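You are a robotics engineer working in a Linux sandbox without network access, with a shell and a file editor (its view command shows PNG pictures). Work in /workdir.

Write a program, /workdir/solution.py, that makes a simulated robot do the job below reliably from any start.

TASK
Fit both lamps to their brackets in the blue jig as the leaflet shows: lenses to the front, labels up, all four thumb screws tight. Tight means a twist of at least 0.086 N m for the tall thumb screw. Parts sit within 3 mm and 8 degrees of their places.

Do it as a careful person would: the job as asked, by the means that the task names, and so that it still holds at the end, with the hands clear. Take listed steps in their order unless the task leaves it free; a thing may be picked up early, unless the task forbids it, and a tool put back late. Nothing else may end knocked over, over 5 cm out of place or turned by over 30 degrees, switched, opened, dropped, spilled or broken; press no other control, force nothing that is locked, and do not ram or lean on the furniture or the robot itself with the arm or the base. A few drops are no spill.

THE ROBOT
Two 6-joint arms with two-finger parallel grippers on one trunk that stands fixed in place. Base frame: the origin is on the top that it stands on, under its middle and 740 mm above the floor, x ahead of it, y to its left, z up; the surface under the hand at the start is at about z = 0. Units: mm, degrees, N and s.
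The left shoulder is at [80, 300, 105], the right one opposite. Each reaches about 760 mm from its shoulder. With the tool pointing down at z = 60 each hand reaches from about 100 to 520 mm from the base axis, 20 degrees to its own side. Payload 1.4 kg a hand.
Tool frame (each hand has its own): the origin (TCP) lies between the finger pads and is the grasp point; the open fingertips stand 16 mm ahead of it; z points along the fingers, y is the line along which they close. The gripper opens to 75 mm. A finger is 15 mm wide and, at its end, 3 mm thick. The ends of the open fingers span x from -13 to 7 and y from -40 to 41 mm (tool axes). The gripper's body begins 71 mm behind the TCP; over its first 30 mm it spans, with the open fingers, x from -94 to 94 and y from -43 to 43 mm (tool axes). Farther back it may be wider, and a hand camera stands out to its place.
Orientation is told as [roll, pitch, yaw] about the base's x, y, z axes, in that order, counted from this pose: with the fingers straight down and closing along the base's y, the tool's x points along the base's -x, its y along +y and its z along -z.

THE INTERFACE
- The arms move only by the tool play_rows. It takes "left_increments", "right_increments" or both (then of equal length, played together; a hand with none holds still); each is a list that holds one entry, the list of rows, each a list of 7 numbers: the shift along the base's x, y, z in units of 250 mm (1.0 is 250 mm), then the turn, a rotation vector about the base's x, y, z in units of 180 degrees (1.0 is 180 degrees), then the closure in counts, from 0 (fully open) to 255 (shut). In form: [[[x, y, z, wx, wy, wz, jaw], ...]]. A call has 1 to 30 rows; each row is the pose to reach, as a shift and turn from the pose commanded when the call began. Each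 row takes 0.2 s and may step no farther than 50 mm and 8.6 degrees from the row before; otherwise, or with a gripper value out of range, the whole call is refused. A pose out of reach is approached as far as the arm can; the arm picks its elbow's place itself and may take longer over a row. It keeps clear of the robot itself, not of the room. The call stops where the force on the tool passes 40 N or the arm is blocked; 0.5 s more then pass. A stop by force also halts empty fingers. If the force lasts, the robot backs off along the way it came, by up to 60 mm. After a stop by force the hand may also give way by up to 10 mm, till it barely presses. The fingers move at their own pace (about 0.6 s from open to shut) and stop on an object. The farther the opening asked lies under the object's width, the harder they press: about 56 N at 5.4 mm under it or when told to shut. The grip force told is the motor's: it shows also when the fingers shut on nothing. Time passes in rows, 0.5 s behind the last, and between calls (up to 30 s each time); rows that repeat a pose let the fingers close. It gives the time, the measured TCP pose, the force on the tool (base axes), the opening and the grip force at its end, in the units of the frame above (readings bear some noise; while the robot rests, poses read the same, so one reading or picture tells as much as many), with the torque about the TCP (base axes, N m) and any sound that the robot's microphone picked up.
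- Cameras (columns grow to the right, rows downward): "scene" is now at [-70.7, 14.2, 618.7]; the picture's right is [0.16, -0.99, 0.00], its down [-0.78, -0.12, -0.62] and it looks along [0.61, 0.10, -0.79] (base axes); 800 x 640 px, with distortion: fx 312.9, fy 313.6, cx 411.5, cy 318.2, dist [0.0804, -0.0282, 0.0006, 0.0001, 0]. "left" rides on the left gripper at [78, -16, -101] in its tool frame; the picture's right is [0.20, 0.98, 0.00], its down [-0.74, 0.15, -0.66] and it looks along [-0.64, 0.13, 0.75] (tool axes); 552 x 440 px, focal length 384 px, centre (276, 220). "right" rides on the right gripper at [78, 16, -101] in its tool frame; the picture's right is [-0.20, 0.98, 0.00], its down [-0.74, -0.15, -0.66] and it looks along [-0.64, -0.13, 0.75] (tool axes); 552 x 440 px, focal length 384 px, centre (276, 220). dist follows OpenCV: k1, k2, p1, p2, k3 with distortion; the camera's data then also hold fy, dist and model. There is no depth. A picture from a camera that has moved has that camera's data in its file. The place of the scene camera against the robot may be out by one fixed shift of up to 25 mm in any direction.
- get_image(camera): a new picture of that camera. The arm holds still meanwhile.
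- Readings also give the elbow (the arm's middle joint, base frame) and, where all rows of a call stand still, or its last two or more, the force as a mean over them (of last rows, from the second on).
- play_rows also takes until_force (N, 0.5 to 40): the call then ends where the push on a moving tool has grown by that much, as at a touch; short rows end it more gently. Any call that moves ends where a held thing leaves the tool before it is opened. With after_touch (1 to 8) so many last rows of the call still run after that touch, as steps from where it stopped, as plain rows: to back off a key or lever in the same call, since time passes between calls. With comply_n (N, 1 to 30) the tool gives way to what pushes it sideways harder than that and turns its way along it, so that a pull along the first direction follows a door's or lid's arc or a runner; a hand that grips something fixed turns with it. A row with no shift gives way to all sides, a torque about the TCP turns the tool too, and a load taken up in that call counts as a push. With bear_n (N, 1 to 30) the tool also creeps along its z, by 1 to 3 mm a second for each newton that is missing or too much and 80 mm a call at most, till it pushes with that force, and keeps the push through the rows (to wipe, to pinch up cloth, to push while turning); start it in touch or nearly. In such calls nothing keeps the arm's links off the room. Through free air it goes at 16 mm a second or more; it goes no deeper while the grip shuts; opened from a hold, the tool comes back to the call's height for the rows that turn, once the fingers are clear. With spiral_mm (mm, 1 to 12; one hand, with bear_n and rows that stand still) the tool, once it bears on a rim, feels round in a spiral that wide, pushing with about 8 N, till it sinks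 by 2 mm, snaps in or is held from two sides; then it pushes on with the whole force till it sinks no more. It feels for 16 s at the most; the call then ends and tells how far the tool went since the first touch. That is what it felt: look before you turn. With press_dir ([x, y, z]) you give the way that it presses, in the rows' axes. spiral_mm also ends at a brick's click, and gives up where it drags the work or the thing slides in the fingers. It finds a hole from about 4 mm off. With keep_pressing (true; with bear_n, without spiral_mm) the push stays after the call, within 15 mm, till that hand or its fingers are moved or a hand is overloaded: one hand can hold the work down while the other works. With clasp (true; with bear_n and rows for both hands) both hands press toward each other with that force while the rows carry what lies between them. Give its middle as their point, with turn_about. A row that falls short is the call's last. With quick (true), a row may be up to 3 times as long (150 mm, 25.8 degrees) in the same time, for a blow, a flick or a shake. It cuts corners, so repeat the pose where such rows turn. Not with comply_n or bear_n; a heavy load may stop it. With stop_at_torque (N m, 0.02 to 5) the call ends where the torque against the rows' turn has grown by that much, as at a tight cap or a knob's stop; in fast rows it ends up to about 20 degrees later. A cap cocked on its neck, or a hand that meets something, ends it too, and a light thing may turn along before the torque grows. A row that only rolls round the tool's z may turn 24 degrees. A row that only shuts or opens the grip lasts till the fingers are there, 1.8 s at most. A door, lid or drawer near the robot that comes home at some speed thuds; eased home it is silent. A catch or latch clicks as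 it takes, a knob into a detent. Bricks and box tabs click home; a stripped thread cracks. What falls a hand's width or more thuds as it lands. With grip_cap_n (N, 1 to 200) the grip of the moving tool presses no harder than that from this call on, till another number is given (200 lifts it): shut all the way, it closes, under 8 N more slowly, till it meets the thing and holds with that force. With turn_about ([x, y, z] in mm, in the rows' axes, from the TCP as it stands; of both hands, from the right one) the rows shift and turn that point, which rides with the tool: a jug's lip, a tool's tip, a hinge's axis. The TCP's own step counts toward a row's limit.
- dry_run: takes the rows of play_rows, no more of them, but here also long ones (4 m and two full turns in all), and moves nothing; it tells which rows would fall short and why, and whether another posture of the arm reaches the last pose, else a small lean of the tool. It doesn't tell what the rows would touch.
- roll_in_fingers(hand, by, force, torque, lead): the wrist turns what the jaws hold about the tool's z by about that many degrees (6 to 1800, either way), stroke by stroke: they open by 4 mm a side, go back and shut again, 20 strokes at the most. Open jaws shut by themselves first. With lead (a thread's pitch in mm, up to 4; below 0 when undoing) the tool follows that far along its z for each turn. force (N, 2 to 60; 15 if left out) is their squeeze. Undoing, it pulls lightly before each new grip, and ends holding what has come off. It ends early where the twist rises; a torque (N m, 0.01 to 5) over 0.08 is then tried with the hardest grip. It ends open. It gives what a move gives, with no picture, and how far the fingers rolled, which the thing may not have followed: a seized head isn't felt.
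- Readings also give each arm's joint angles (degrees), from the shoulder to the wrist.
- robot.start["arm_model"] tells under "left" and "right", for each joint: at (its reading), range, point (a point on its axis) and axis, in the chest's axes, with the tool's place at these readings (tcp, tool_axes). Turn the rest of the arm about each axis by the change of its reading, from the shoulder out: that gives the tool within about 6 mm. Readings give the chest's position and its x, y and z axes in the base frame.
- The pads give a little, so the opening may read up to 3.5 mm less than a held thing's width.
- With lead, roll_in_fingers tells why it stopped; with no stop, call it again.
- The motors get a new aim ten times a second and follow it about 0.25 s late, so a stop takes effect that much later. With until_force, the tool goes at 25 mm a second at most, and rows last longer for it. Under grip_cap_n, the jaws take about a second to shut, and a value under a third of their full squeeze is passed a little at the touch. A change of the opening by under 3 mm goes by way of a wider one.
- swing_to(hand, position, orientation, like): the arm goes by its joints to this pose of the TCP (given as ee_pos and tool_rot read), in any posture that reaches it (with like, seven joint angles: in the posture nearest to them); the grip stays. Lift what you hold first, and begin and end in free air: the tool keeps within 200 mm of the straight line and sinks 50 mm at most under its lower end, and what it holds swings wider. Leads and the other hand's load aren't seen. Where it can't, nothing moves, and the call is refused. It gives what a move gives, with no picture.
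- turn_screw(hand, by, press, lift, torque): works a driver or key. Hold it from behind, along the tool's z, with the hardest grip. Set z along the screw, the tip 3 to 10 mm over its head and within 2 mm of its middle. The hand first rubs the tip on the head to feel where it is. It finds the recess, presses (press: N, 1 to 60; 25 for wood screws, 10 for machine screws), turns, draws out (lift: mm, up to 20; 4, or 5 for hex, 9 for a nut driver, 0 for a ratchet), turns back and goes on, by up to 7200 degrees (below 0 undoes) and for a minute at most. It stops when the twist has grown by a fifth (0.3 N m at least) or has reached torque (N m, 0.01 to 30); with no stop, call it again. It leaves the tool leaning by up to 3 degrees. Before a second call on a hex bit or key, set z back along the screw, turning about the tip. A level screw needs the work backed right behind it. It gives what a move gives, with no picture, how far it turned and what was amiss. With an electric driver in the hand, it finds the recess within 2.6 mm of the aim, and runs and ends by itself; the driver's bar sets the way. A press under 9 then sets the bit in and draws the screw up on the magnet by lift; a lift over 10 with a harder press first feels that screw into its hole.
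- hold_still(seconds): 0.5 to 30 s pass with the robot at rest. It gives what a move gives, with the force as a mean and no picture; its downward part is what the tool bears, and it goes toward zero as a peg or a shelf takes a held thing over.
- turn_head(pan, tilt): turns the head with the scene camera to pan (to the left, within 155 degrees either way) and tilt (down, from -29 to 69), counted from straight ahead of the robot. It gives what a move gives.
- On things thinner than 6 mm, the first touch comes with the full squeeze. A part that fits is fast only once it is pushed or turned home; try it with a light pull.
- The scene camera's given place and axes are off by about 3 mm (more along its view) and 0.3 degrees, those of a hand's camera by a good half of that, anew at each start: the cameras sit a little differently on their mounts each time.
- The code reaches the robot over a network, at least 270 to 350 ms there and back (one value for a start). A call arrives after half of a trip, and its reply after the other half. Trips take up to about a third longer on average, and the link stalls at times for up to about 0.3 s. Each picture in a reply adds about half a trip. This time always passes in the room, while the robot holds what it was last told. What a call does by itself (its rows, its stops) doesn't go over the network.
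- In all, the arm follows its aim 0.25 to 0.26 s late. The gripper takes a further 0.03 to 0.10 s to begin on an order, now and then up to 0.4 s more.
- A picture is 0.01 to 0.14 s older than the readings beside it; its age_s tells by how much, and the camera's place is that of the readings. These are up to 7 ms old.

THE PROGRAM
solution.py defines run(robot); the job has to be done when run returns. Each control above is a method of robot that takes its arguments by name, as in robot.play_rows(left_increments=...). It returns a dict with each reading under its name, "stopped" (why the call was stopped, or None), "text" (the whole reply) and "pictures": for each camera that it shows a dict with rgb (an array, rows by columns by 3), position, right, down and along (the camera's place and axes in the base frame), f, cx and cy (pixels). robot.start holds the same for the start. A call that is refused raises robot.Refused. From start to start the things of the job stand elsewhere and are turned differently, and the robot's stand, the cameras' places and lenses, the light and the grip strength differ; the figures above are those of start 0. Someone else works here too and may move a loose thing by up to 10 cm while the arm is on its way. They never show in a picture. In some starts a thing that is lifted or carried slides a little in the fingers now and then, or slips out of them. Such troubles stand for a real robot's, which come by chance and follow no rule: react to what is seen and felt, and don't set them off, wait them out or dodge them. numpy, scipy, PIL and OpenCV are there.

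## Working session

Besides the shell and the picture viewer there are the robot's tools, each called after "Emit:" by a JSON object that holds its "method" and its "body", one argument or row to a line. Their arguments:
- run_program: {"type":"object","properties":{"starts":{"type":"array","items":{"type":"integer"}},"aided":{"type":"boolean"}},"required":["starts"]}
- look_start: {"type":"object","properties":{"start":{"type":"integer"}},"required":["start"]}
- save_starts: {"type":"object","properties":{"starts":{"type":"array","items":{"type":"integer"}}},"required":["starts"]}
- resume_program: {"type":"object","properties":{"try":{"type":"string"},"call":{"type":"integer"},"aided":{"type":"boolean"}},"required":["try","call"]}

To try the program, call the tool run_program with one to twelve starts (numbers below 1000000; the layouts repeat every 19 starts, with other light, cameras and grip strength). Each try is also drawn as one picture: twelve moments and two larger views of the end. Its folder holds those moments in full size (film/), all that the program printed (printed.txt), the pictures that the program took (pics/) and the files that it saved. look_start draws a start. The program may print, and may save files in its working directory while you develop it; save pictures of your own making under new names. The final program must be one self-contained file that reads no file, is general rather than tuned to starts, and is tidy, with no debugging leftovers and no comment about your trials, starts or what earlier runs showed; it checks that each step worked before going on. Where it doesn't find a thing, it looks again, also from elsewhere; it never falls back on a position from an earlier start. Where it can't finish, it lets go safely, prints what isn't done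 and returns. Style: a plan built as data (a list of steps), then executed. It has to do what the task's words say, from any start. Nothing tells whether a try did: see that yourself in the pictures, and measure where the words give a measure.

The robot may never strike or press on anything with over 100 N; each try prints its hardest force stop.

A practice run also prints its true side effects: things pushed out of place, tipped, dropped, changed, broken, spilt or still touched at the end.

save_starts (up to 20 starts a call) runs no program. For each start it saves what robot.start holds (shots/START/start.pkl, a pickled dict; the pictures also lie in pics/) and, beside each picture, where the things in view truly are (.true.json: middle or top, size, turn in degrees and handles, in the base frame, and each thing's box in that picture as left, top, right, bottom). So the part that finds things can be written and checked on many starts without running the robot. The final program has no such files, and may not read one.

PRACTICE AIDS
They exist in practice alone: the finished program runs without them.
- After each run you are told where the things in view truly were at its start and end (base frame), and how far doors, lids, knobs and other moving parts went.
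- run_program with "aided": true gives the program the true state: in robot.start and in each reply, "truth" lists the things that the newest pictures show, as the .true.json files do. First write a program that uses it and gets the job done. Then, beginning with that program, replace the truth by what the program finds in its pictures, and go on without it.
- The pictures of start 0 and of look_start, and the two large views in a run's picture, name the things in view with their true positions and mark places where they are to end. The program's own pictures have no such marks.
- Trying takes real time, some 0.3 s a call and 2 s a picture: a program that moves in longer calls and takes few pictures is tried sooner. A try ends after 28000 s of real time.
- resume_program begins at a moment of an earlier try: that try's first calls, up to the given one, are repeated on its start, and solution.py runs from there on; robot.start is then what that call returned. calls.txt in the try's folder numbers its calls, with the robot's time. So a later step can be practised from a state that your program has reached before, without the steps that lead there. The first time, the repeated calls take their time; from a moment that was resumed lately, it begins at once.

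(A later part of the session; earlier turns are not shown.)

```bash
cd /workdir; cat dev/hook.py dev/full.py dev/drop.py dev/lib.py dev/t_rec.py dev/mk.sh dev/ed.py
```

```text
# ======== dev hooks
import pickle as _pk, os as _os, time as _time, traceback as _tb
np.set_printoptions(precision=2,suppress=True,linewidth=200)
_N={'call':0,'pic':0,'t':0}; _VIEWS=[]
NAME={id(JIG):'JIG',id(NEST):'NEST',id(BRACKET):'BRACKET',id(LAMP):'LAMP',id(SCREW):'SCREW'}
class Spy:
    def __init__(s,r): _N['robot']=s; s.r=r; s.start=r.start; s.Refused=r.Refused; s.verbose=False
    def __getattr__(s,n):
        f=getattr(s.r,n)
        def g(**k):
            o=f(**k); _N['call']+=1
            if 't' in o: _N['t']=o['t']
            if _N['t']>_N.get('cap',3400): raise RuntimeError('time cap')
            if o.get('pictures') and o.get('truth'): _N['truth']=o['truth']
            if o.get('stopped'): say(f"STOPPED {n}: {o['stopped']}")
            extra={a:b for a,b in o.items() if not a.startswith(('left_','right_','chest','head','right joints','left joints')) and a not in('stops so far','stopped','text','t','pictures','taken','truth')}
            if extra: say('  NOTE',n,extra)
            return o
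        return g
_LOG=open('log.txt','w')
def say(*a): print(f"[{_N['call']} {_N['t']:.0f}s]",*a,flush=True,file=_LOG)
def tell(*a): say(*a); print(f"[{_N['call']} {_N['t']:.0f}s]",*a,flush=True)
_vi=View.__init__
def _vinit(s,p):
    _vi(s,p); s.no=_N['call']; s.items=[]; _VIEWS.append(s)
    while len(_VIEWS)>1: _flush(_VIEWS.pop(0))
View.__init__=_vinit
def _flush(v):
    _os.makedirs('dbg',exist_ok=True)
    d={k:x for k,x in v.__dict__.items() if k not in('smooth','blueness','brightness','rgb','blocked')}
    d['png']=cv2.imencode('.jpg',v.rgb[...,::-1],[1,96,cv2.IMWRITE_JPEG_SAMPLING_FACTOR,cv2.IMWRITE_JPEG_SAMPLING_FACTOR_444])[1]; d['blocked']=np.packbits(v.blocked)
    _pk.dump(d,open(f'dbg/{v.no:04d}.pkl','wb'))
_fi=Fit.__init__
def _finit(s,view,shape,guess,doubt,reach=8.0,others=()):
    _fi(s,view,shape,guess,doubt,reach,others)
    view.items.append(dict(name=NAME.get(id(shape),'?'),pose=s.pose,guess=guess,share=s.share,support=s.support,doubt=doubt,reach=reach,others=[(NAME.get(id(a)),b) for a,b in others]))
Fit.__init__=_finit
_sight=Cell.sight
def _s(s,view,shape,pose,*a,**k):
    f=_sight(s,view,shape,pose,*a,**k); say('  sight',NAME.get(id(shape)),f'share {f.share:.2f} n {f.support:.0f} at',f.place[:3,3],'moved',gap(f.place,pose)); return f
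Cell.sight=_s
_settle=Arm.settle
def _st(s,goal,*a,**k):
    c=_N['call']; m=_settle(s,goal,*a,**k); say('  settle',s.hand,f"{_N['call']-c} calls",gap(s.pose,goal),'bias',s.bias); return m
Arm.settle=_st
_play=Arm.play
def _pl(s,path,*a,**k):
    try: return _play(s,path,*a,**k)
    finally: say('    play',s.hand[0],len(path),'at',s.pose[:3,3],'q-cmd',s.joints-path[-1]+s.bias,'open',s.opening,s.reply[s.hand+'_gripper_force'],'F',s.reply[s.hand+'_wrist_force'])
Arm.play=_pl
_ease=Arm.ease
def _ea(s,*g,**k):
    o=_ease(s,*g,**k); say('  ease',s.hand,gap(s.pose,g[-1]),k.get('push','')); return o
Arm.ease=_ea
_look=Arm.look
def _lk(s):
    v=_look(s); v.hand=s.hand; v.tool=s.pose; v.mount=s.mount; v.opening=s.opening; return v
Arm.look=_lk
def things(cell):
    for t in cell.things: say('   ',NAME[id(t.shape)],t.pose[:3,3],f'head {heading(t.pose):.0f} lean {lean(t.pose):.0f}',t.fitted,round(getattr(t,'score',0),2))
class _P(_pk.Pickler):
    def persistent_id(s,o):
        if isinstance(o,Spy): return 'robot'
        if isinstance(o,Shape): return NAME[id(o)]
        if isinstance(o,type) and o.__name__ in('Cell','Arm','Chain','Thing'): return o.__name__
def checkpoint(cell,tag=''):
    _os.makedirs('ck',exist_ok=True)
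    for a in cell.arms.values(): a.reply={k:v for k,v in a.reply.items() if k!='pictures'}
    def enc(o):
        if isinstance(o,(Cell,Arm,Chain,Thing,Screwing)):
            if id(o) not in memo: memo[id(o)]=d={'__cls':type(o).__name__}; d.update({k:enc(v) for k,v in o.__dict__.items()})
            return memo[id(o)]
        if isinstance(o,Spy): return ('__ref','robot')
        if isinstance(o,Shape): return ('__ref',NAME[id(o)])
        if isinstance(o,list): return [enc(v) for v in o]
        if isinstance(o,dict): return {k:enc(v) for k,v in o.items()}
        return o
    memo={}; _pk.dump(enc(cell),open(f"ck/{_N['call']:04d}.pkl",'wb')); say('checkpoint',tag)
def restore(path,robot):
    memo={}; G=globals()
    def dec(o):
        if isinstance(o,dict) and '__cls' in o:
            if id(o) not in memo:
                memo[id(o)]=n=object.__new__(G[o['__cls']]); n.__dict__.update({k:dec(v) for k,v in o.items() if k!='__cls'})
            return memo[id(o)]
        if isinstance(o,tuple) and len(o)==2 and isinstance(o[0],str) and o[0]=='__ref': return robot if o[1]=='robot' else G[o[1]]
        if isinstance(o,list): return [dec(v) for v in o]
        if isinstance(o,dict): return {k:dec(v) for k,v in o.items()}
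        return o
    _N['call']=int(_os.path.basename(path)[:4])
    return dec(_pk.load(open(path,'rb')))
_run=run
def run(robot):
    try: main(Spy(robot))
    except Exception: tell(_tb.format_exc()[-700:])
    finally:
        for v in _VIEWS: _flush(v)

def truth(robot,tag='',near=(300,20),cam='right'):
    o=robot.get_image(camera=cam); T=o.get('truth') or []
    if isinstance(T,dict): T=T.get('things',T)
    say('      TRUE',tag,[(t['name'].split()[-1],t['centre'],t['yaw'],t['tilt'],{k:v for k,v in t.items() if k not in('name','centre','yaw','tilt','size','box','foot_top_z')}) for t in T if abs(t['centre'][0]-near[0])<50 and abs(t['centre'][1]-near[1])<90])
    return o

_AIDED=[None]
def near_truth(cam,at,r=75,names=('screw','bracket','lamp')):
    "aided only: the true things near a point"
    robot=_N['robot']
    if 'truth' not in robot.start and not _AIDED[0]: return ''
    T=robot.get_image(camera=cam).get('truth') or []
    return [(t['name'].split()[-1],[float(c) for c in t['centre']],t['yaw'],t['tilt']) for t in T if t['name'].split()[-1] in names and norm(np.array(t['centre'][:2])-at[:2])<r]
def _wrap(name,after):
    G=globals(); f=G[name]
    def g(*a,**k):
        say('>',name)
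        o=f(*a,**k); after(o,*a,**k); return o
    G[name]=g
_wrap('lower_into',lambda o,cell,arm,n,x:say('LOWERED',o,x,gap(arm.pose@arm.load.pose,seat_of(arm.load.shape,cell.nest(n,arm))),near_truth(arm.hand,cell.nest(n)[:3,3])))
_wrap('take',lambda o,cell,arm,th,g:say('TAKEN',gap(th.pose,inv(g)),arm.opening))
_wrap('pick_screw',lambda o,cell,arm,th:say('PICKED',th.pose[:3,3],arm.opening,arm.reply[arm.hand+'_gripper_force'],(arm.pose@th.pose)[:3,3],near_truth(arm.hand,arm.pose[:3,3],25)))
_wrap('stand_screw',lambda o,cell,arm:say('STOOD',cell.things[-1].pose[:3,3],near_truth(arm.hand,arm.pose[:3,3],40)))
_wrap('grip_lamp',lambda o,cell,arm,n:say('GRIPPED',arm.pose[:3,3]-cell.nest(n)[:3,3],arm.opening,arm.reply[arm.hand+'_wrist_force'],near_truth(arm.hand,cell.nest(n)[:3,3])))
_wrap('press_lamp',lambda o,cell,arm,n:say('HELD',arm.pose[:3,3]-cell.nest(n)[:3,3],arm.reply[arm.hand+'_wrist_force']))
def _sv(o,cell,*a):
    things(cell); say('TRUTH',[(t['name'].split()[-1],[int(c) for c in t['centre']],t['yaw'],t['tilt']) for t in _N.get('truth',[]) if 'leaflet' not in t['name']])
_wrap('survey',_sv)
_fd=Arm.feel_down
def _fdn(s,goal,tip):
    o=_fd(s,goal,tip); say('  FELT',(o-goal)[2,3].round(1)); return o
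Arm.feel_down=_fdn
_stt=Screwing.try_thread
def _sth(s,aside):
    o=_stt(s,aside); say('THREAD',o,aside,s.place(),near_truth(s.arm.hand,s.cell.nest(s.number)[:3,3])); return o
Screwing.try_thread=_sth
_sk=Screwing.turn_once
def _stk(s):
    out=s.out()
    try: _sk(s)
    finally:
        a=s.arm; h=s.cell.other(a); s.count=getattr(s,'count',0)+1
        say('STROKE',a.hand[0],s.number,f'{s.turned:.0f} out {out:.1f}',s.place(),f'spin {heading(inv(s.seat)@a.pose@s.in_hand):.0f}',f'twist {s.twist():.3f}',a.opening,'lag',a.command-a.joints,'helper',h.pose[:3,3]-s.cell.nest(s.number)[:3,3],'hT',h.reply[h.hand+'_ft_torque'],near_truth(a.hand,s.cell.nest(s.number)[:3,3]) if s.count%5==0 else '')
Screwing.turn_once=_stk
_print=print
def play_plan(cell,first=0,last=99):
    for k,entry in enumerate(PLAN):
        if first<=k<=last:
            say('=====',k,entry[0]); 
            if not carry_out(cell,*entry): tell('GAVE UP',k); return
            checkpoint(cell,f'after step {k}')
    tell('DONE')
def print(*a,**k):
    if 'file' not in k and not k: say('PRINT',*a)
    _print(*a,**k)
def resume(robot,*paths):
    "the checkpoint that matches robot.start"
    def d(p):
        c=restore('/workdir/runs/'+p,robot); t=max(a.reply['t'] for a in c.arms.values())
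        return abs(t-robot.start['t'])+0.01*norm(np.array(c.left.reply['left_ee_pos'])-robot.start['left_ee_pos'])
    p=min(paths,key=d); cell=restore('/workdir/runs/'+p,robot); say('resumed',p); _AIDED[0]=True
    return cell
def main(robot):
    global ATTEMPTS; ATTEMPTS=3
    play_plan(Cell(robot))
def main(robot):
    cell=Cell(robot); play_plan(cell,0,1)
    rng=np.random.default_rng(int(abs(cell.jig[0,3]*1000))%100000)
    def spot(arm,near):
        boxes=cell.obstacles(); best=[]
        for x,y in product(range(200,420,20),range(-420,421,20)):
            if (y-cell.jig[1,3])*arm.side<60: continue
            free=min(norm(np.maximum(np.abs(apply(t,[x,y,5])-(lo+hi)/2)-(hi-lo)/2,0)) for t,lo,hi in boxes)
            r=norm(np.array([x,y])-arm.chain.points[0,:2])
            if 200<r<380: best.append((min(free,90)-0.05*norm(np.array([x,y])-near[:2]),x,y))
        return np.array(max(best)[1:]+(0,),float)
    def drop(arm,th,wild):
        p=spot(arm,arm.pose[:3,3]); h=rng.uniform(40,130)
        T=arm.pose.copy()
        if wild: T=turn(Z,rng.uniform(-50,50))@T@turn(Y,rng.uniform(-25,55))@turn(X,rng.uniform(-15,15))
        T[:3,3]=p+(h+{LAMP:55,BRACKET:45,SCREW:25}[th.shape])*Z
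        cell.travel(arm,arm.posture(T,exact=False)); say('DROP',NAME[id(th.shape)],wild,round(h),turn_of(arm.pose@th.pose))
        arm.open_to(75); arm.load=None; th.pose=shift(p+20*Z); cell.things.append(th); th.dropped=True
        arm.move(shift(50*Z)@arm.pose)
    k=0
    for shape,arm in ((LAMP,cell.left),(BRACKET,cell.left),(SCREW,cell.right),(LAMP,cell.left),(BRACKET,cell.left),(SCREW,cell.right)):
        k+=1
        try:
            c=[t for t in cell.loose(shape) if not hasattr(t,'dropped')]
            if shape is SCREW:
                th=next(t for t in c if can_take(cell,arm,t)); pick_screw(cell,arm,th)
            else:
                th=max(c,key=lambda t:min(norm(t.pose[:2,3]-arm.chain.points[0,:2]),230)); pick_up(cell,arm,th,seat_of(shape,cell.nest(0)))
            drop(arm,th,k>3); cell.park(arm)
        except (Trouble,StopIteration,ValueError) as e:
            say('FAILED',k,e); arm.load=None; arm.open_to(75); cell.park(arm)
    survey(cell); T=[t for t in _N['truth'] if t['name'].split()[-1] in('lamp','bracket','screw')]
    data=[('head',_N['call'],T)]
    cell.things=[Thing({'lamp':LAMP,'bracket':BRACKET,'screw':SCREW}[t['name'].split()[-1]],shift(t['centre'][0],t['centre'][1],33 if 'lamp' in t['name'] else 10)) for t in T]
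    for t in T:
        c=np.array(t['centre'],float); n=t['name'].split()[-1]
        if (n=='screw' and c[2]>14) or (n=='bracket' and t['tilt']<3) or (n=='lamp' and abs(t['tilt']-90)<2 and rng.random()<0.5): continue
        arm=cell.left if c[1]>cell.jig[1,3] else cell.right
        to=c-arm.chain.points[0]; az=np.degrees(np.arctan2(to[1],to[0]))
        for yaw in (-40,0,40):
            try:
                v=cell.look_at(arm,c,tool_pose(0*X,(0,-10,az+yaw)),200 if n!='screw' else 170); data.append((arm.hand,v.no,t)); 
            except Trouble as e: say('FAILED look',e)
    survey(cell); _pk.dump(data,open('data.pkl','wb')); checkpoint(cell,'dropped')
    tell([(t['name'].split()[-1],int(t['centre'][2]),t['tilt']) for t in T if t['centre'][2]!=17])
import sys,glob,pickle,json
sys.path.insert(0,'/workdir/dev')
from mont import mont,pics
from zoom import zoom
import numpy as np
np.set_printoptions(precision=2,suppress=True,linewidth=170)
for f in sorted(glob.glob('/workdir/src/[a-z]_*.py')): exec(compile(open(f).read(),f,'exec'))
def draw(v,items,s=2,crop=None,gamma=.6):
    x0,y0,x1,y1=crop or (0,0,*v.rgb.shape[1::-1])
    im=cv2.resize((255*(v.rgb[y0:y1,x0:x1]/255.)**gamma).astype(np.uint8),None,fx=s,fy=s,interpolation=cv2.INTER_CUBIC)
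    for j,(sh,T) in enumerate(items):
        E=Edges(v,sh,T,2,[o for k,o in enumerate(items) if k!=j])
        for u in (E.pixels-[x0,y0]+.5)*s-.5: cv2.circle(im,(int(round(u[0])),int(round(u[1]))),1 if s>1 else 0,[(255,0,0),(255,255,0),(255,0,255),(0,255,255)][j%4],-1)
    return im
def around_(v,sh,T,pad=12,size=None):
    u=v.pixels(apply(T,sh.corners)); c=(u.min(0)+u.max(0))/2; r=size/2 if size else (u.max(0)-u.min(0)).max()/2+pad
    H,W=v.rgb.shape[:2]
    return int(max(c[0]-r,0)),int(max(c[1]-r,0)),int(min(c[0]+r,W)),int(min(c[1]+r,H))
def pp(par): return {k:round(float(x),2) for k,x in par.items()}
def bundle(obs,fn,par,free,widths,psig={},tied=None):
    "obs: list of dict(view,pose,guess,doubt,others)"
    par=dict(par); p0=dict(par); n=len(free)
    for w in widths:
        sh=fn(par); dV=[]
        for a in free:
            q=dict(par); q[a]+=.01; dV.append((fn(q,True)-sh.corners)/.01)
        H=np.diag([1/psig.get(a,1.5)**2 for a in free]); b=H@np.array([par[a]-p0[a] for a in free]); keep=[]
        for o in obs:
            E=Edges(o['view'],sh,o['pose'],2.5*w+1,o.get('others',()))
            if len(E.points)<10: o['share']=0; continue
            r,wt,J=E.match(o['pose'],w); o['share']=wt[E.signed].mean()/.87; o['n']=len(r); wt=wt/(w*w)*(o['share']>.35)
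            G=J[:,:3]@o['pose'][:3,:3]; i,j=sh.ends[E.edge].T
            Jp=np.array([((d[i]*(1-E.along)+d[j]*E.along)*G).sum(1) for d in dV]).T
            P=inv(o['doubt']); A=inv(J.T@(J*wt[:,None])+P); B=Jp.T@(J*wt[:,None]); g=J.T@(wt*r)+P@gap(o['pose'],o['guess'])
            H=H+Jp.T@(Jp*wt[:,None])-B@A@B.T; b=b+Jp.T@(wt*r)-B@A@g; keep.append((o,A,B,g))
        x=-np.linalg.solve(H,b)
        for a,d in zip(free,x): par[a]+=d
        for o,A,B,g in keep: o['pose']=nudged(o['pose'],-A@(g+B.T@x))
    print('sd',dict(zip(free,np.sqrt(np.diag(inv(H))).round(2).tolist())))
    return par
def shp(tone,solids,marks,raw): return np.vstack(solids+[m for m,_ in marks]) if raw else Shape(tone,solids,marks)
def offline(path):
    G=globals(); src=open('/workdir/dev/hook.py').read()
    if 'restore' not in G:
        exec(src[src.index('NAME={'):src.index('class Spy')]+'import pickle as _pk, os as _os\n_N={}\n'+src[src.index('def restore'):src.index('def run(')],G)
    return G['restore']('/workdir/runs/'+path,None)
def rawview(run,no,arm):
    from PIL import Image
    p=json.load(open(f'/workdir/runs/{run}/pics/{no:03d}_{arm.hand}.json')); p['rgb']=np.array(Image.open(f'/workdir/runs/{run}/pics/{no:03d}_{arm.hand}.png').convert('RGB'))
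    class R:
        def get_image(s,camera): return {'pictures':{camera:p}}
    arm.robot=R(); return arm.look()
# offline test of recognise on the drop run
from lib import *
import dv,os,time
def fix(cell):
    for t in cell.things: t.doubtful=t.examined=False
    for a in cell.arms.values(): a.base=a.chain.points[0,:2]
    return cell
SH=dict(lamp=LAMP,bracket=BRACKET,screw=SCREW); NM={LAMP:'lamp',BRACKET:'bracket',SCREW:'screw'}
def tilt(sh,P): return np.degrees(np.arccos(np.clip(P[2,0] if sh is LAMP else P[2,2],-1,1)))
if __name__=='__main__':
  ims=[];lab=[]
  for f in sorted(glob.glob('/workdir/runs/034_*/data.pkl'))[int(sys.argv[1])::int(sys.argv[2])]:
    run=f.split('/')[3]; D=pickle.load(open(f,'rb')); ck=sorted(os.listdir(f'/workdir/runs/{run}/ck'))[-1]
    cell=fix(offline(f'{run}/ck/{ck}')); cell.things=[]
    head=dv.load(run,D[0][1]); t0=time.time(); cell.things=spot_things(cell,head); dt=time.time()-t0
    T=D[0][2]; off=cell.jig[:2,3]-[299,round(cell.jig[1,3]/50+.6)*50-30]
    out=[]
    for t in T:
        c=np.array(t['centre'][:2])+off; n=t['name'].split()[-1]
        th=min(cell.things,key=lambda x:norm(x.middle[:2]-c)); d=norm(th.middle[:2]-c)
        if t['centre'][2]!=17 or d>25: out.append(f"{n[0]}{t['tilt']}>"+(f"{NM[th.shape][0]}{tilt(th.shape,th.pose):.0f}" if d<40 else 'MISS'))
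        t['th']=th if d<40 else None
    print(run,f'{dt:.1f}s',len(cell.things),'of',len(T),' '.join(out),flush=True)
    for k in range(1,len(D),3):
        t=D[k][2]; th=next(x for x in T if x['centre']==t['centre'])['th']
        if th is None: th=Thing(SCREW,shift(*(np.array(t['centre'][:2])+off),10))
        views=[dv.load(run,D[k+j][1]) for j in (0,2)]; t0=time.time()
        r=recognise(cell,views,th)
        if r:
            fits=[fit_resting(cell,v,th,*r,4) for v in views]
            ims+=[draw(v,[(r[0],f.pose)],1,around_(v,r[0],f.pose)) for v,f in zip(views,fits)] if 0 else []
            P=r[1]; ax=P[:3,2] if r[0] is SCREW else P[:3,1]
        print('    ',D[k][1],t['name'].split()[-1],t['tilt'],t['yaw'],'->',r and (NM[r[0]],f'tilt {tilt(*r):.0f} lean {lean(P):.0f} axis {np.degrees(np.arctan2(ax[1],ax[0])):.0f}',(Thing(*r).middle-t['centre']-[*off,0]).round(),[round(f.share,2) for f in fits]),f'{time.time()-t0:.0f}s',flush=True)
#!/bin/bash
# usage: mk.sh experiment.py
cd /workdir; cat src/[a-z]_*.py dev/hook.py dev/$1 > solution.py; python -c "import ast;ast.parse(open('solution.py').read())" && wc -l solution.py
def sub(f,a,b,n=1):
    s=open(f).read(); assert s.count(a)>=1,(f,a)
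    if n==1: assert s.count(a)==1,(f,a,s.count(a))
    open(f,'w').write(s.replace(a,b))
def between(f,a,b,new):
    s=open(f).read(); i=s.index(a); j=s.index(b,i) if b else len(s); open(f,'w').write(s[:i]+new+s[j:])
```

```bash
cd /workdir; python --version; grep -h STOPPED runs/03[1-4]_*/log.txt | sed 's/^\[[^]]*\] //' | cut -c1-150 | sed 's/[0-9.]\+/N/g' | sort | uniq -c | sort -rn | head -20; echo; grep -B4 -A3 "STOPPED" runs/033_*/log.txt | cut -c1-220 | head -90
```

```text
Python 3.13.15
    168 STOPPED play_rows: stopped in row N (left hand): the torque grew by the amount asked; the commanded pose is now the measured one
      7 STOPPED play_rows: stopped in row N (right hand): the held thing left the tool; the commanded pose is now the measured one
      4 STOPPED play_rows: stopped in row N (left hand): the held thing left the tool; the commanded pose is now the measured one
      1 STOPPED swing_to: stopped (right hand): the held thing left the tool; the commanded pose is now the measured one

runs/033_start74/log.txt-[488 1563s]   settle right 2 calls [ 1.43  0.63  2.99  0.54 -0.54  0.18] bias [ 0.12  0.03 -0.57 -0.56 -0.06 -0.04]
runs/033_start74/log.txt-[489 1566s]     play r 12 at [428.17  58.65  97.97] q-cmd [ 0.88 -1.8   2.36 -0.26  3.46 -3.23] open 19.1 51.9 F [-12.0, -5.7, 0.2]
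runs/033_start74/log.txt-[489 1566s] STROKE r 1 1560 out 0.1 [-9.39  3.7   2.15] spin -36 twist 0.966 19.1 lag [-0.77  1.83 -2.93 -0.3  -3.52  3.19] helper [ 5.4  20.2  64.51] hT [-0.15, 0.49, -0.27] 
runs/033_start74/log.txt-[490 1572s]     play r 20 at [430.5   60.28 104.77] q-cmd [-0.16  0.51 -0.33 -0.06 -0.06  0.2 ] open 36.2 0.0 F [-0.2, -0.1, -0.4]
runs/033_start74/log.txt:[491 1576s] STOPPED play_rows: stopped in row 13 (right hand): the held thing left the tool; the commanded pose is now the measured one
runs/033_start74/log.txt-[491 1576s]   NOTE play_rows {'stopped in row 13 (right hand)': 'the held thing left the tool; the commanded pose is now the measured one'}
runs/033_start74/log.txt-[493 1578s]     play r 12 at [427.31  51.06  80.3 ] q-cmd [ 0.78 -6.11 12.69 -8.69  6.76 -2.61] open 0.0 39.2 F [-3.3, -0.9, -1.6]
runs/033_start74/log.txt-[494 1578s] STROKE r 1 1560 out 0.1 [-27.34   4.12  10.19] spin -33 twist 0.097 0.0 lag [ 0.05  0.31 -0.88  1.22 -0.69  0.23] helper [ 5.61 19.99 65.59] hT [0.06, 0.0, -0.05] [('lamp', [441.0, 12
--
runs/033_start77/log.txt-[527 1697s]     play r 20 at [406.44 -43.52  95.65] q-cmd [-0.23  0.23  0.62  2.53  0.21  0.48] open 35.9 0.2 F [-0.5, -2.4, -1.7]
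runs/033_start77/log.txt-[528 1700s]     play r 13 at [407.76 -43.47  99.6 ] q-cmd [-0.26 -0.11  0.93  1.46  0.32  0.33] open 35.9 0.1 F [-1.0, -2.2, -2.7]
runs/033_start77/log.txt-[529 1703s]     play r 9 at [412.02 -39.25 109.07] q-cmd [-0.26  0.03  0.16  0.19 -0.37 -0.16] open 35.9 0.1 F [0.5, -0.9, 0.6]
runs/033_start77/log.txt-[529 1703s]   settle right 2 calls [-0.87 -1.39 -1.36 -0.05  0.22  0.08] bias [ 0.2   0.09 -0.76 -0.41 -0.45 -0.47]
runs/033_start77/log.txt:[530 1706s] STOPPED play_rows: stopped in row 12 (right hand): the held thing left the tool; the commanded pose is now the measured one
runs/033_start77/log.txt-[530 1706s]   NOTE play_rows {'stopped in row 12 (right hand)': 'the held thing left the tool; the commanded pose is now the measured one'}
runs/033_start77/log.txt-[532 1708s]     play r 12 at [413.77 -44.36  91.09] q-cmd [  1.77 -16.21  24.88 -28.73   9.9    2.07] open 0.0 38.9 F [-1.0, 0.6, -0.9]
runs/033_start77/log.txt-[532 1708s] STROKE r 1 1703 out 0.1 [-20.3    0.99   6.84] spin -18 twist 0.052 0.0 lag [ 0.01  0.12 -0.19  1.22 -0.15 -0.16] helper [ 6.06 21.12 65.39] hT [0.1, 0.0, 0.02] 
--
runs/033_start77/log.txt-[684 2222s] STROKE r 0 1961 out 0.1 [-7.38  2.2   2.51] spin -35 twist 0.737 19.2 lag [-0.98  1.27 -1.84  0.77 -3.64  1.94] helper [ 2.35 20.25 66.99] hT [-0.25, 0.38, 0.08] 
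runs/033_start77/log.txt-[685 2227s]     play r 20 at [275.41 -37.35 107.51] q-cmd [-0.04  0.03 -0.16  0.87 -0.19 -0.  ] open 36.3 0.0 F [0.4, -0.4, -0.6]
runs/033_start77/log.txt-[686 2231s]     play r 12 at [275.42 -39.95 100.05] q-cmd [ 1.05 -1.27  1.51  0.3   3.7  -2.37] open 19.0 50.7 F [-8.6, -1.1, -0.4]
runs/033_start77/log.txt-[687 2231s] STROKE r 0 2042 out 0.1 [-10.16   3.98   3.64] spin -36 twist 0.688 19.0 lag [-1.    0.85 -1.88  0.13 -3.78  2.01] helper [ 2.35 20.25 66.99] hT [-0.16, 0.35, -0.02] [('bracket', [299
runs/033_start77/log.txt:[688 2232s] STOPPED play_rows: stopped in row 1 (right hand): the held thing left the tool; the commanded pose is now the measured one
runs/033_start77/log.txt-[688 2232s]   NOTE play_rows {'stopped in row 1 (right hand)': 'the held thing left the tool; the commanded pose is now the measured one'}
runs/033_start77/log.txt-[690 2234s]     play r 2 at [273.27 -43.45 102.28] q-cmd [-0.62  0.4  -0.66  2.41 -0.54  0.64] open 0.0 37.7 F [-0.2, -0.4, 0.5]
runs/033_start77/log.txt-[690 2234s] PRINT Could not fit and tighten the front lamp's right screw: the right hand was stopped in row 1 (right hand): the held thing left the tool; the commanded pose is now the measured on
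```

```bash
cd /workdir; cat dev/mock.py dev/t_reach.py dev/dv.py; for f in runs/033_*/log.txt; do grep -A14 "LOWERED True" $f | grep -E "sight (BRACKET|LAMP)" | awk '{printf "%s %s n%s | ", $4,$6,$8}'; echo; done
```

```text
# kinematic mock: smoke test of the whole plan without vision
from t_reach import *
class Mock:
    class Refused(Exception): pass
    def __init__(s,start):
        s.start=start; s.state={k:v for k,v in start.items() if k!='pictures'}; s.calls=0; s.rows=0
        s.ch={h:Chain(start,h) for h in SIDE}
        s.P={h:tool_pose(start[h+'_ee_pos'],start[h+'_tool_rot']) for h in SIDE}
        s.q={h:s.ch[h].solve(s.P[h],np.array(start[h+'_joint angles'])[JOINTS])[0] for h in SIDE}
        s.tq=0
    def reply(s,stopped=None):
        s.calls+=1; o=dict(s.state,stopped=stopped,text=stopped or '')
        for h,P in s.P.items():
            o[h+'_ee_pos']=list(P[:3,3]); o[h+'_tool_rot']=list(Rotation.from_matrix((P@inv(DOWN))[:3,:3]).as_euler('xyz',degrees=True)); o[h+'_joint angles']=list(np.insert(s.q[h],2,0))
        return o
    def play_rows(s,stop_at_torque=None,**k):
        (n,(rows,)),=k.items(); h=n.split('_')[0]; P0=last=s.P[h]; assert 1<=len(rows)<=30
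        for r in rows:
            P=nudged(P0,np.array(r[:6])*np.repeat([250,180],3)); g=gap(P,last); assert norm(g[:3])<=50 and norm(g[3:])<=8.6,g; assert 0<=r[6]<=255
            last=P; s.q[h],miss=s.ch[h].solve(P,s.q[h]); s.rows+=1
            if miss>1: print('MISS',h,miss,s.q[h])
        s.P[h]=last; s.state[h+'_opening']=75*(1-r[6]/255) if r[6]<255 else 50
        if stop_at_torque:
            s.tq+=1
            if s.tq%20>15: return s.reply('stopped: torque; the commanded pose is now the measured one')
        return s.reply()
    def swing_to(s,**k): return s.reply()
    def hold_still(s,**k): return s.reply()
def mockcell(st,seated=False):
    cell=truecell(st,seated); m=Mock(cell.robot.start); cell.robot=m
    for a in cell.arms.values(): a.robot=m; a.look=lambda:None
    return cell
class _F: share=1; support=99
def _sight(s,view,shape,pose,*a,**k): f=_F(); f.place=pose; return f
Cell.sight=_sight; seek=lambda cell,view,thing,*a:True; holds=lambda a,s:True; survey=lambda *a,**k:None
Screwing.place=lambda s:np.zeros(3); Screwing.twist=lambda s:0.3*(s.turned>1700)
import lib; COMPLIANCE*=0; SAG*=0; FRICTION*=0
for n in ('seek','holds','survey'): setattr(lib,n,globals()[n])
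if __name__=='__main__':
  for st in eval(sys.argv[1]):
    cell=mockcell(st); t0=time.time(); clear_hands(cell)
    for title,step,args in PLAN[2:]:
        try: step(cell,*args)
        except Trouble as e: print(st,'TROUBLE',title,e); break
    print(st,'calls',cell.robot.calls,'rows',cell.robot.rows,f'{time.time()-t0:.0f}s',flush=True)
from lib import *
import time
class R: pass
def truecell(s,seated=True):
    r=R(); r.start=pickle.load(open(f'/workdir/shots/{s}/start.pkl','rb')); cell=Cell(r)
    T=json.load(open(f'/workdir/shots/{s}/pics/000_scene.true.json'))
    find_jig(cell,View(r.start['pictures']['scene'])); jy=cell.jig[1,3]
    T=T['things'] if isinstance(T,dict) else T
    cell.jig=shift(299,jy,62); cell.backdrop[:]=299+200
    for t in T:
        c=np.array(t['centre'])
        if 'thumb' in t['name']:
            cell.things.append(Thing(SCREW,shift(c[0],c[1],20.5 if c[2]>12 else 12.5)))
            if c[2]>12: cell.sockets.append(c[:2])
        if not seated and 'bracket' in t['name']: cell.things.append(Thing(BRACKET,shift(c[0],c[1],0)@turn(Z,t['yaw']+90)))
        if not seated and 'spot' in t['name']:
            P=shift(c[0],c[1],33.3)@turn(Z,t['yaw']+90)@shift(-6,0,0); cell.things.append(Thing(LAMP,P))
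    if seated:
        for n in (0,1):
            for sh in (BRACKET,LAMP): t=Thing(sh,seat_of(sh,cell.nest(n))); t.fitted=True; cell.things.append(t)
    return cell
if __name__=='__main__':
  for s in eval(sys.argv[1]):
    cell=truecell(s); t0=time.time()
    out=f'{s} jig {cell.jig[1,3]:.0f} '
    for th in cell.loose(SCREW): out+=f"({th.pose[0,3]:.0f},{th.pose[1,3]:.0f}){'L' if can_take(cell,cell.left,th) else ''}{'R' if can_take(cell,cell.right,th) else ''} "
    try: m=meeting_place(cell); out+=f'meet {m.pose[:2,3]}'
    except Trouble as e: out+='NO MEET'
    for a in cell.arms.values():
        for n in (0,1):
            try: w=Screwing(cell,a,n); out+=f' {a.hand[0]}{n} {w.spins[-1]}..{w.spins[0]}'
            except Trouble: out+=f' {a.hand[0]}{n} NONE'
    print(out,f'{time.time()-t0:.0f}s',flush=True)
# dv.py RUN [numbers] [cols] [scale]: draw the debug views
from lib import *
import os
SH=dict(JIG=JIG,NEST=NEST,BRACKET=BRACKET,LAMP=LAMP,SCREW=SCREW)
def load(run,no):
    d=pickle.load(open(f'/workdir/runs/{run}/dbg/{no:04d}.pkl','rb')); v=object.__new__(View)
    rgb=cv2.imdecode(d.pop('png'),1)[...,::-1].copy()
    View.__init__(v,dict(rgb=rgb,position=d['pose'][:3,3],right=d['pose'][:3,0],down=d['pose'][:3,1],along=d['pose'][:3,2],f=d['focal'][0],fy=d['focal'][1],cx=d['centre'][0],cy=d['centre'][1]))
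    b=np.unpackbits(d.pop('blocked'))[:rgb.shape[0]*rgb.shape[1]].reshape(rgb.shape[:2])>0
    v.__dict__.update(d); v.blocked=b; return v
def nums(run): return sorted(int(f[:4]) for f in os.listdir(f'/workdir/runs/{run}/dbg'))
def show(v,s=1,crop=None):
    last={}
    for it in v.items:
        if it['name'] in SH: last[(it['name'],tuple((it['pose'][:3,3]/25).round()))]=it
    x0,y0,x1,y1=crop or (0,0,*v.rgb.shape[1::-1])
    im=cv2.resize((255*(v.rgb[y0:y1,x0:x1]/255.)**.6).astype(np.uint8),None,fx=s,fy=s,interpolation=cv2.INTER_CUBIC if s>=1 else cv2.INTER_AREA)
    for j,it in enumerate(last.values()):
        E=Edges(v,SH[it['name']],it['pose'],2,[(SH[a],b) for a,b in it['others'] if a in SH]); col=[(255,0,0),(255,255,0),(255,0,255),(0,255,255)][j%4]
        for u in (E.pixels-[x0,y0]+.5)*s-.5: cv2.circle(im,(int(round(u[0])),int(round(u[1]))),1 if s>1.5 else 0,col,-1)
        cv2.putText(im,f"{it['name']} {it['share']:.2f}",(4,32+14*j),0,.4,col,1)
    return im
if __name__=='__main__':
    run=sys.argv[1]; N=nums(run); print(N)
    if len(sys.argv)>2: N=eval(sys.argv[2])
    crop=eval(sys.argv[5]) if len(sys.argv)>5 else None
    mont([show(load(run,n),float(sys.argv[4]) if len(sys.argv)>4 else 1,crop) for n in N],cols=int(sys.argv[3]) if len(sys.argv)>3 else 3,gamma=1,labels=N)
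BRACKET 0.79 n148 | BRACKET 0.95 n196 | BRACKET 0.86 n123 | LAMP 0.93 n283 | LAMP 0.88 n186 | LAMP 0.82 n248 | LAMP 0.78 n140 | 
BRACKET 0.80 n124 | BRACKET 0.93 n191 | BRACKET 0.86 n133 | LAMP 0.66 n170 | 
BRACKET 0.80 n116 | BRACKET 0.86 n147 | BRACKET 0.87 n133 | LAMP 0.90 n264 | LAMP 0.77 n154 | LAMP 0.81 n239 | LAMP 0.78 n143 | 
BRACKET 0.83 n121 | BRACKET 0.93 n151 | BRACKET 0.87 n133 | LAMP 0.92 n236 | LAMP 0.74 n147 | LAMP 0.96 n271 | LAMP 0.81 n158 | 
BRACKET 0.80 n123 | BRACKET 0.96 n178 | BRACKET 0.86 n132 | LAMP 0.92 n265 | LAMP 0.82 n170 | LAMP 0.91 n263 | LAMP 0.85 n160 | 
BRACKET 0.79 n130 | BRACKET 0.91 n176 | BRACKET 0.79 n116 | LAMP 0.90 n270 | LAMP 0.78 n155 | LAMP 0.93 n270 | LAMP 0.81 n149 | 
BRACKET 0.76 n107 | BRACKET 0.91 n170 | BRACKET 0.77 n112 | LAMP 0.93 n267 | LAMP 0.81 n169 | LAMP 0.94 n279 | LAMP 0.79 n152 | 
BRACKET 0.84 n145 | BRACKET 0.89 n118 | BRACKET 0.86 n130 | LAMP 0.78 n196 | LAMP 0.73 n128 | LAMP 0.91 n259 | LAMP 0.72 n133 | 
BRACKET 0.85 n120 | BRACKET 0.96 n146 | BRACKET 0.89 n139 | LAMP 0.94 n286 | LAMP 0.79 n162 | LAMP 0.93 n286 | LAMP 0.80 n147 | 
BRACKET 0.79 n113 | BRACKET 0.95 n153 | BRACKET 0.91 n155 | LAMP 0.94 n267 | LAMP 0.78 n165 | LAMP 0.89 n264 | LAMP 0.81 n160 | 
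BRACKET 0.76 n108 | BRACKET 0.97 n215 | BRACKET 0.88 n152 | LAMP 0.87 n243 | LAMP 0.78 n164 | LAMP 0.94 n274 | LAMP 0.80 n157 | 
BRACKET 0.81 n114 | BRACKET 0.87 n165 | BRACKET 0.87 n142 | LAMP 0.96 n238 | LAMP 0.81 n167 | LAMP 0.89 n265 | LAMP 0.90 n204 | 
```

```bash
cd /workdir/dev; cat s_twist.py; python s_twist.py 033 | cut -c1-260 | head -60; grep -h "TRUE\|turned\|thumb" ../runs/033_start70/printed.txt | head; ls ../runs/033_start70
```

```text
import glob,re,sys
for f in sorted(glob.glob('/workdir/runs/%s_*/log.txt'%sys.argv[1])):
    D={}
    for l in open(f):
        m=re.search(r'STROKE (\w) (\d) (\d+) .*twist (\S+) (\S+)',l)
        if m: D.setdefault(m.group(1)+m.group(2),[]).append((int(m.group(3)),float(m.group(4)),float(m.group(5))))
    for k,v in D.items():
        print(f.split('/')[3][-7:],k,len(v),v[-1][0],' '.join(f'{int(round(t*100))}' + ('!' if abs(o-20)>4 else '') for _,t,o in v[2:]))
start70 l1 28 2325 0 2 1 3 1 2 0 4 1 7 5 4 9 6 4 6 6 4 7 8 11 14 15 41 78 48
start70 l0 31 2350 4 6 8 0 8 2 3 6 3 4 2 8 2 4 3 11 9 5 8 5 13 8 -2 2 5 10 72 78 67
start70 r1 25 2027 15 17 17 15 18 20 14 18 14 17 16 15 16 34 50 89 70 99 92 88 81 76 79
start70 r0 25 2012 15 10 12 13 15 16 20 18 17 17 16 18 6 28 36 48 46 58 61 54 53 67 61
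start72 l1 26 2136 12 14 16 16 6 15 11 20 12 13 14 15 20 13 18 21 19 22 21 23 27 41 70 69
start72 l0 25 2059 11 16 13 16 15 17 20 14 12 18 12 14 13 15 14 15 17 11 18 29 62 36 64
start72 r1 25 2020 14 11 13 20 10 17 14 16 13 10 10 16 16 23 56 77 73 76 78 49 80 77 70
start72 r0 25 2032 14 15 13 19 14 14 15 18 12 16 14 22 20 56 73 72 60 62 58 66 68 81 67
start73 l1 29 2369 15 15 11 17 16 13 15 16 14 13 13 10 14 15 17 16 11 16 14 16 12 14 14 17 46 80 46
start73 l0 26 2129 10 18 16 21 19 14 22 19 13 13 16 20 15 22 17 20 22 23 14 17 22 54 58 55
start73 r1 27 2051 5 4 5 10 2 7! 8 4 7 6 2 2 4! 2 10 7 5 3 6 2 7 8 41 21 32
start73 r0 25 2043 5 6 5 5 6 4 4 10 2 7 7 10 2 21 58 74 83 64 67 68 68 66 65
start74 l1 29 2377 9 12 10 9 9 8 11 8 10 12 8 13 13 13 12 15 12 11 8 13 14 10 22 18 27 73 62
start74 l0 27 2002 13 8 24 15 15 22 8 21 13 22 18 18 16 22 21 18 20 20 24 81 91 70 76 74 85
start74 r1 26 2040 11 16 14 15 19 16 18 14 16 15 14 15 24 55 80 86 97 10! 62 64 75 86 91 72
start74 r0 25 2021 14 13 11 15 10 15 15 11 14 18 16 21 17 25 42 50 85 85 91 88 93 100 97
start76 l1 25 2046 14 11 12 22 15 11 17 12 25 15 19 17 16 15 20 17 20 14 20 47 54 50 54
start76 l0 25 2050 14 6 12 7 13 14 13 17 10 13 15 14 15 13 18 16 13 12 21 56 87 87 78
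start76 r1 25 2044 4 6 -2 5 0 3 2 1 1 5 2 1 5 6 6 18 51 71 56 60 65 74 59
start76 r0 25 2047 3 6 7 6 4 6 2 1 6 8 8 3 14 41 27 38 51 46 70 65 76 70 80
start77 l1 26 2135 16 10 11 14 12 18 12 9 8 8 11 14 13 16 12 11 10 12 11 11 18 60 39 78
start77 l0 25 2048 8 8 20 13 17 12 10 10 13 14 11 13 14 17 12 14 16 12 19 29 64 74 76
start77 r1 26 2024 4 4 3 4 3 1 2 4 8 6 8 9 6 7 6 15 20 46 82 5! 49 62 45 30
start77 r0 25 2042 6 10 5 3 4 1 9 10 7 0 15 5 12 13 49 79 64 78 68 71 77 74 69
start78 l1 26 2125 16 12 14 16 17 16 13 14 10 11 9 13 16 13 9 10 17 11 11 12 22 50 53 47
start78 l0 25 2037 12 11 11 11 12 10 11 17 20 16 12 10 17 13 12 12 10 12 33 66 73 59 63
start78 r1 25 2050 5 6 2 1 5 3 3 3 5 3 3 3 5 5 4 6 3 4 11 52 65 67 60
start78 r0 25 2054 5 4 4 4 6 2 2 1 3 1 4 4 17 49 48 42 56 62 58 67 66 68 63
start79 l1 25 2041 10 14 16 13 18 24 8 22 13 15 9 32 15 22 12 19 22 16 25 30 79 74 58
start79 l0 25 2057 14 10 8 9 8 8 7 15 13 14 10 10 10 11 13 16 10 14 15 41 78 43 74
start79 r1 27 2035 9 2 11 4 8 7 9 10 10 10 9 9 7 6 4 5 11 2! 9 30 50 55 60 59 71
start79 r0 25 2039 4 7 7 6 6 3 6 4 6 8 2 1 5 12 40 73 67 78 82 67 80 89 88
start80 l1 25 2035 12 16 18 14 22 16 12 22 8 21 13 20 19 22 18 15 23 17 16 78 89 89 86
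start80 l0 25 2044 10 16 11 9 15 12 12 11 10 15 15 13 17 14 12 11 16 17 19 44 81 95 89
start80 r1 28 2028 5 0! 10 -1! 10 1 5 3 7 7 6 5! 8 10 8 5 7 6 8 20 32 46 85 102 89 77
start80 r0 25 2035 3 6 5 7 9 9 8 9 2 6 7 9 7 26 53 40 95 81 62 90 71 88 78
start81 l1 25 2043 16 20 13 13 14 12 10 14 16 14 13 12 14 14 10 17 15 10 10 15 32 58 88
start81 l0 26 2131 11 14 10 15 16 14 20 15 15 16 14 20 15 13 18 15 21 17 16 21 25 85 43 90
start81 r1 28 2026 4 4 4 8 5 7 4 7 2 6 5 5 6 26 8! 70 68 24 59 90 -2! 66 0! 70 67 63
start81 r0 25 2033 6 4 11 11 6 6 3 9 9 9 5 6 8 11 24 72 63 69 59 78 69 48 70
start85 l1 25 2036 17 13 10 6 12 11 10 10 16 15 14 13 9 8 14 9 11 24 55 88 74 47 45
start85 l0 25 2040 10 13 12 13 14 7 11 8 14 11 10 9 9 7 16 9 12 18 50 82 73 79 62
start85 r1 25 2063 5 6 6 4 5 4 2 7 8 5 3 7 8 3 6 12 40 53 56 55 52 50 61
calls.txt
ck
dbg
film
film.png
log.txt
pics
printed.txt
solution.py
```

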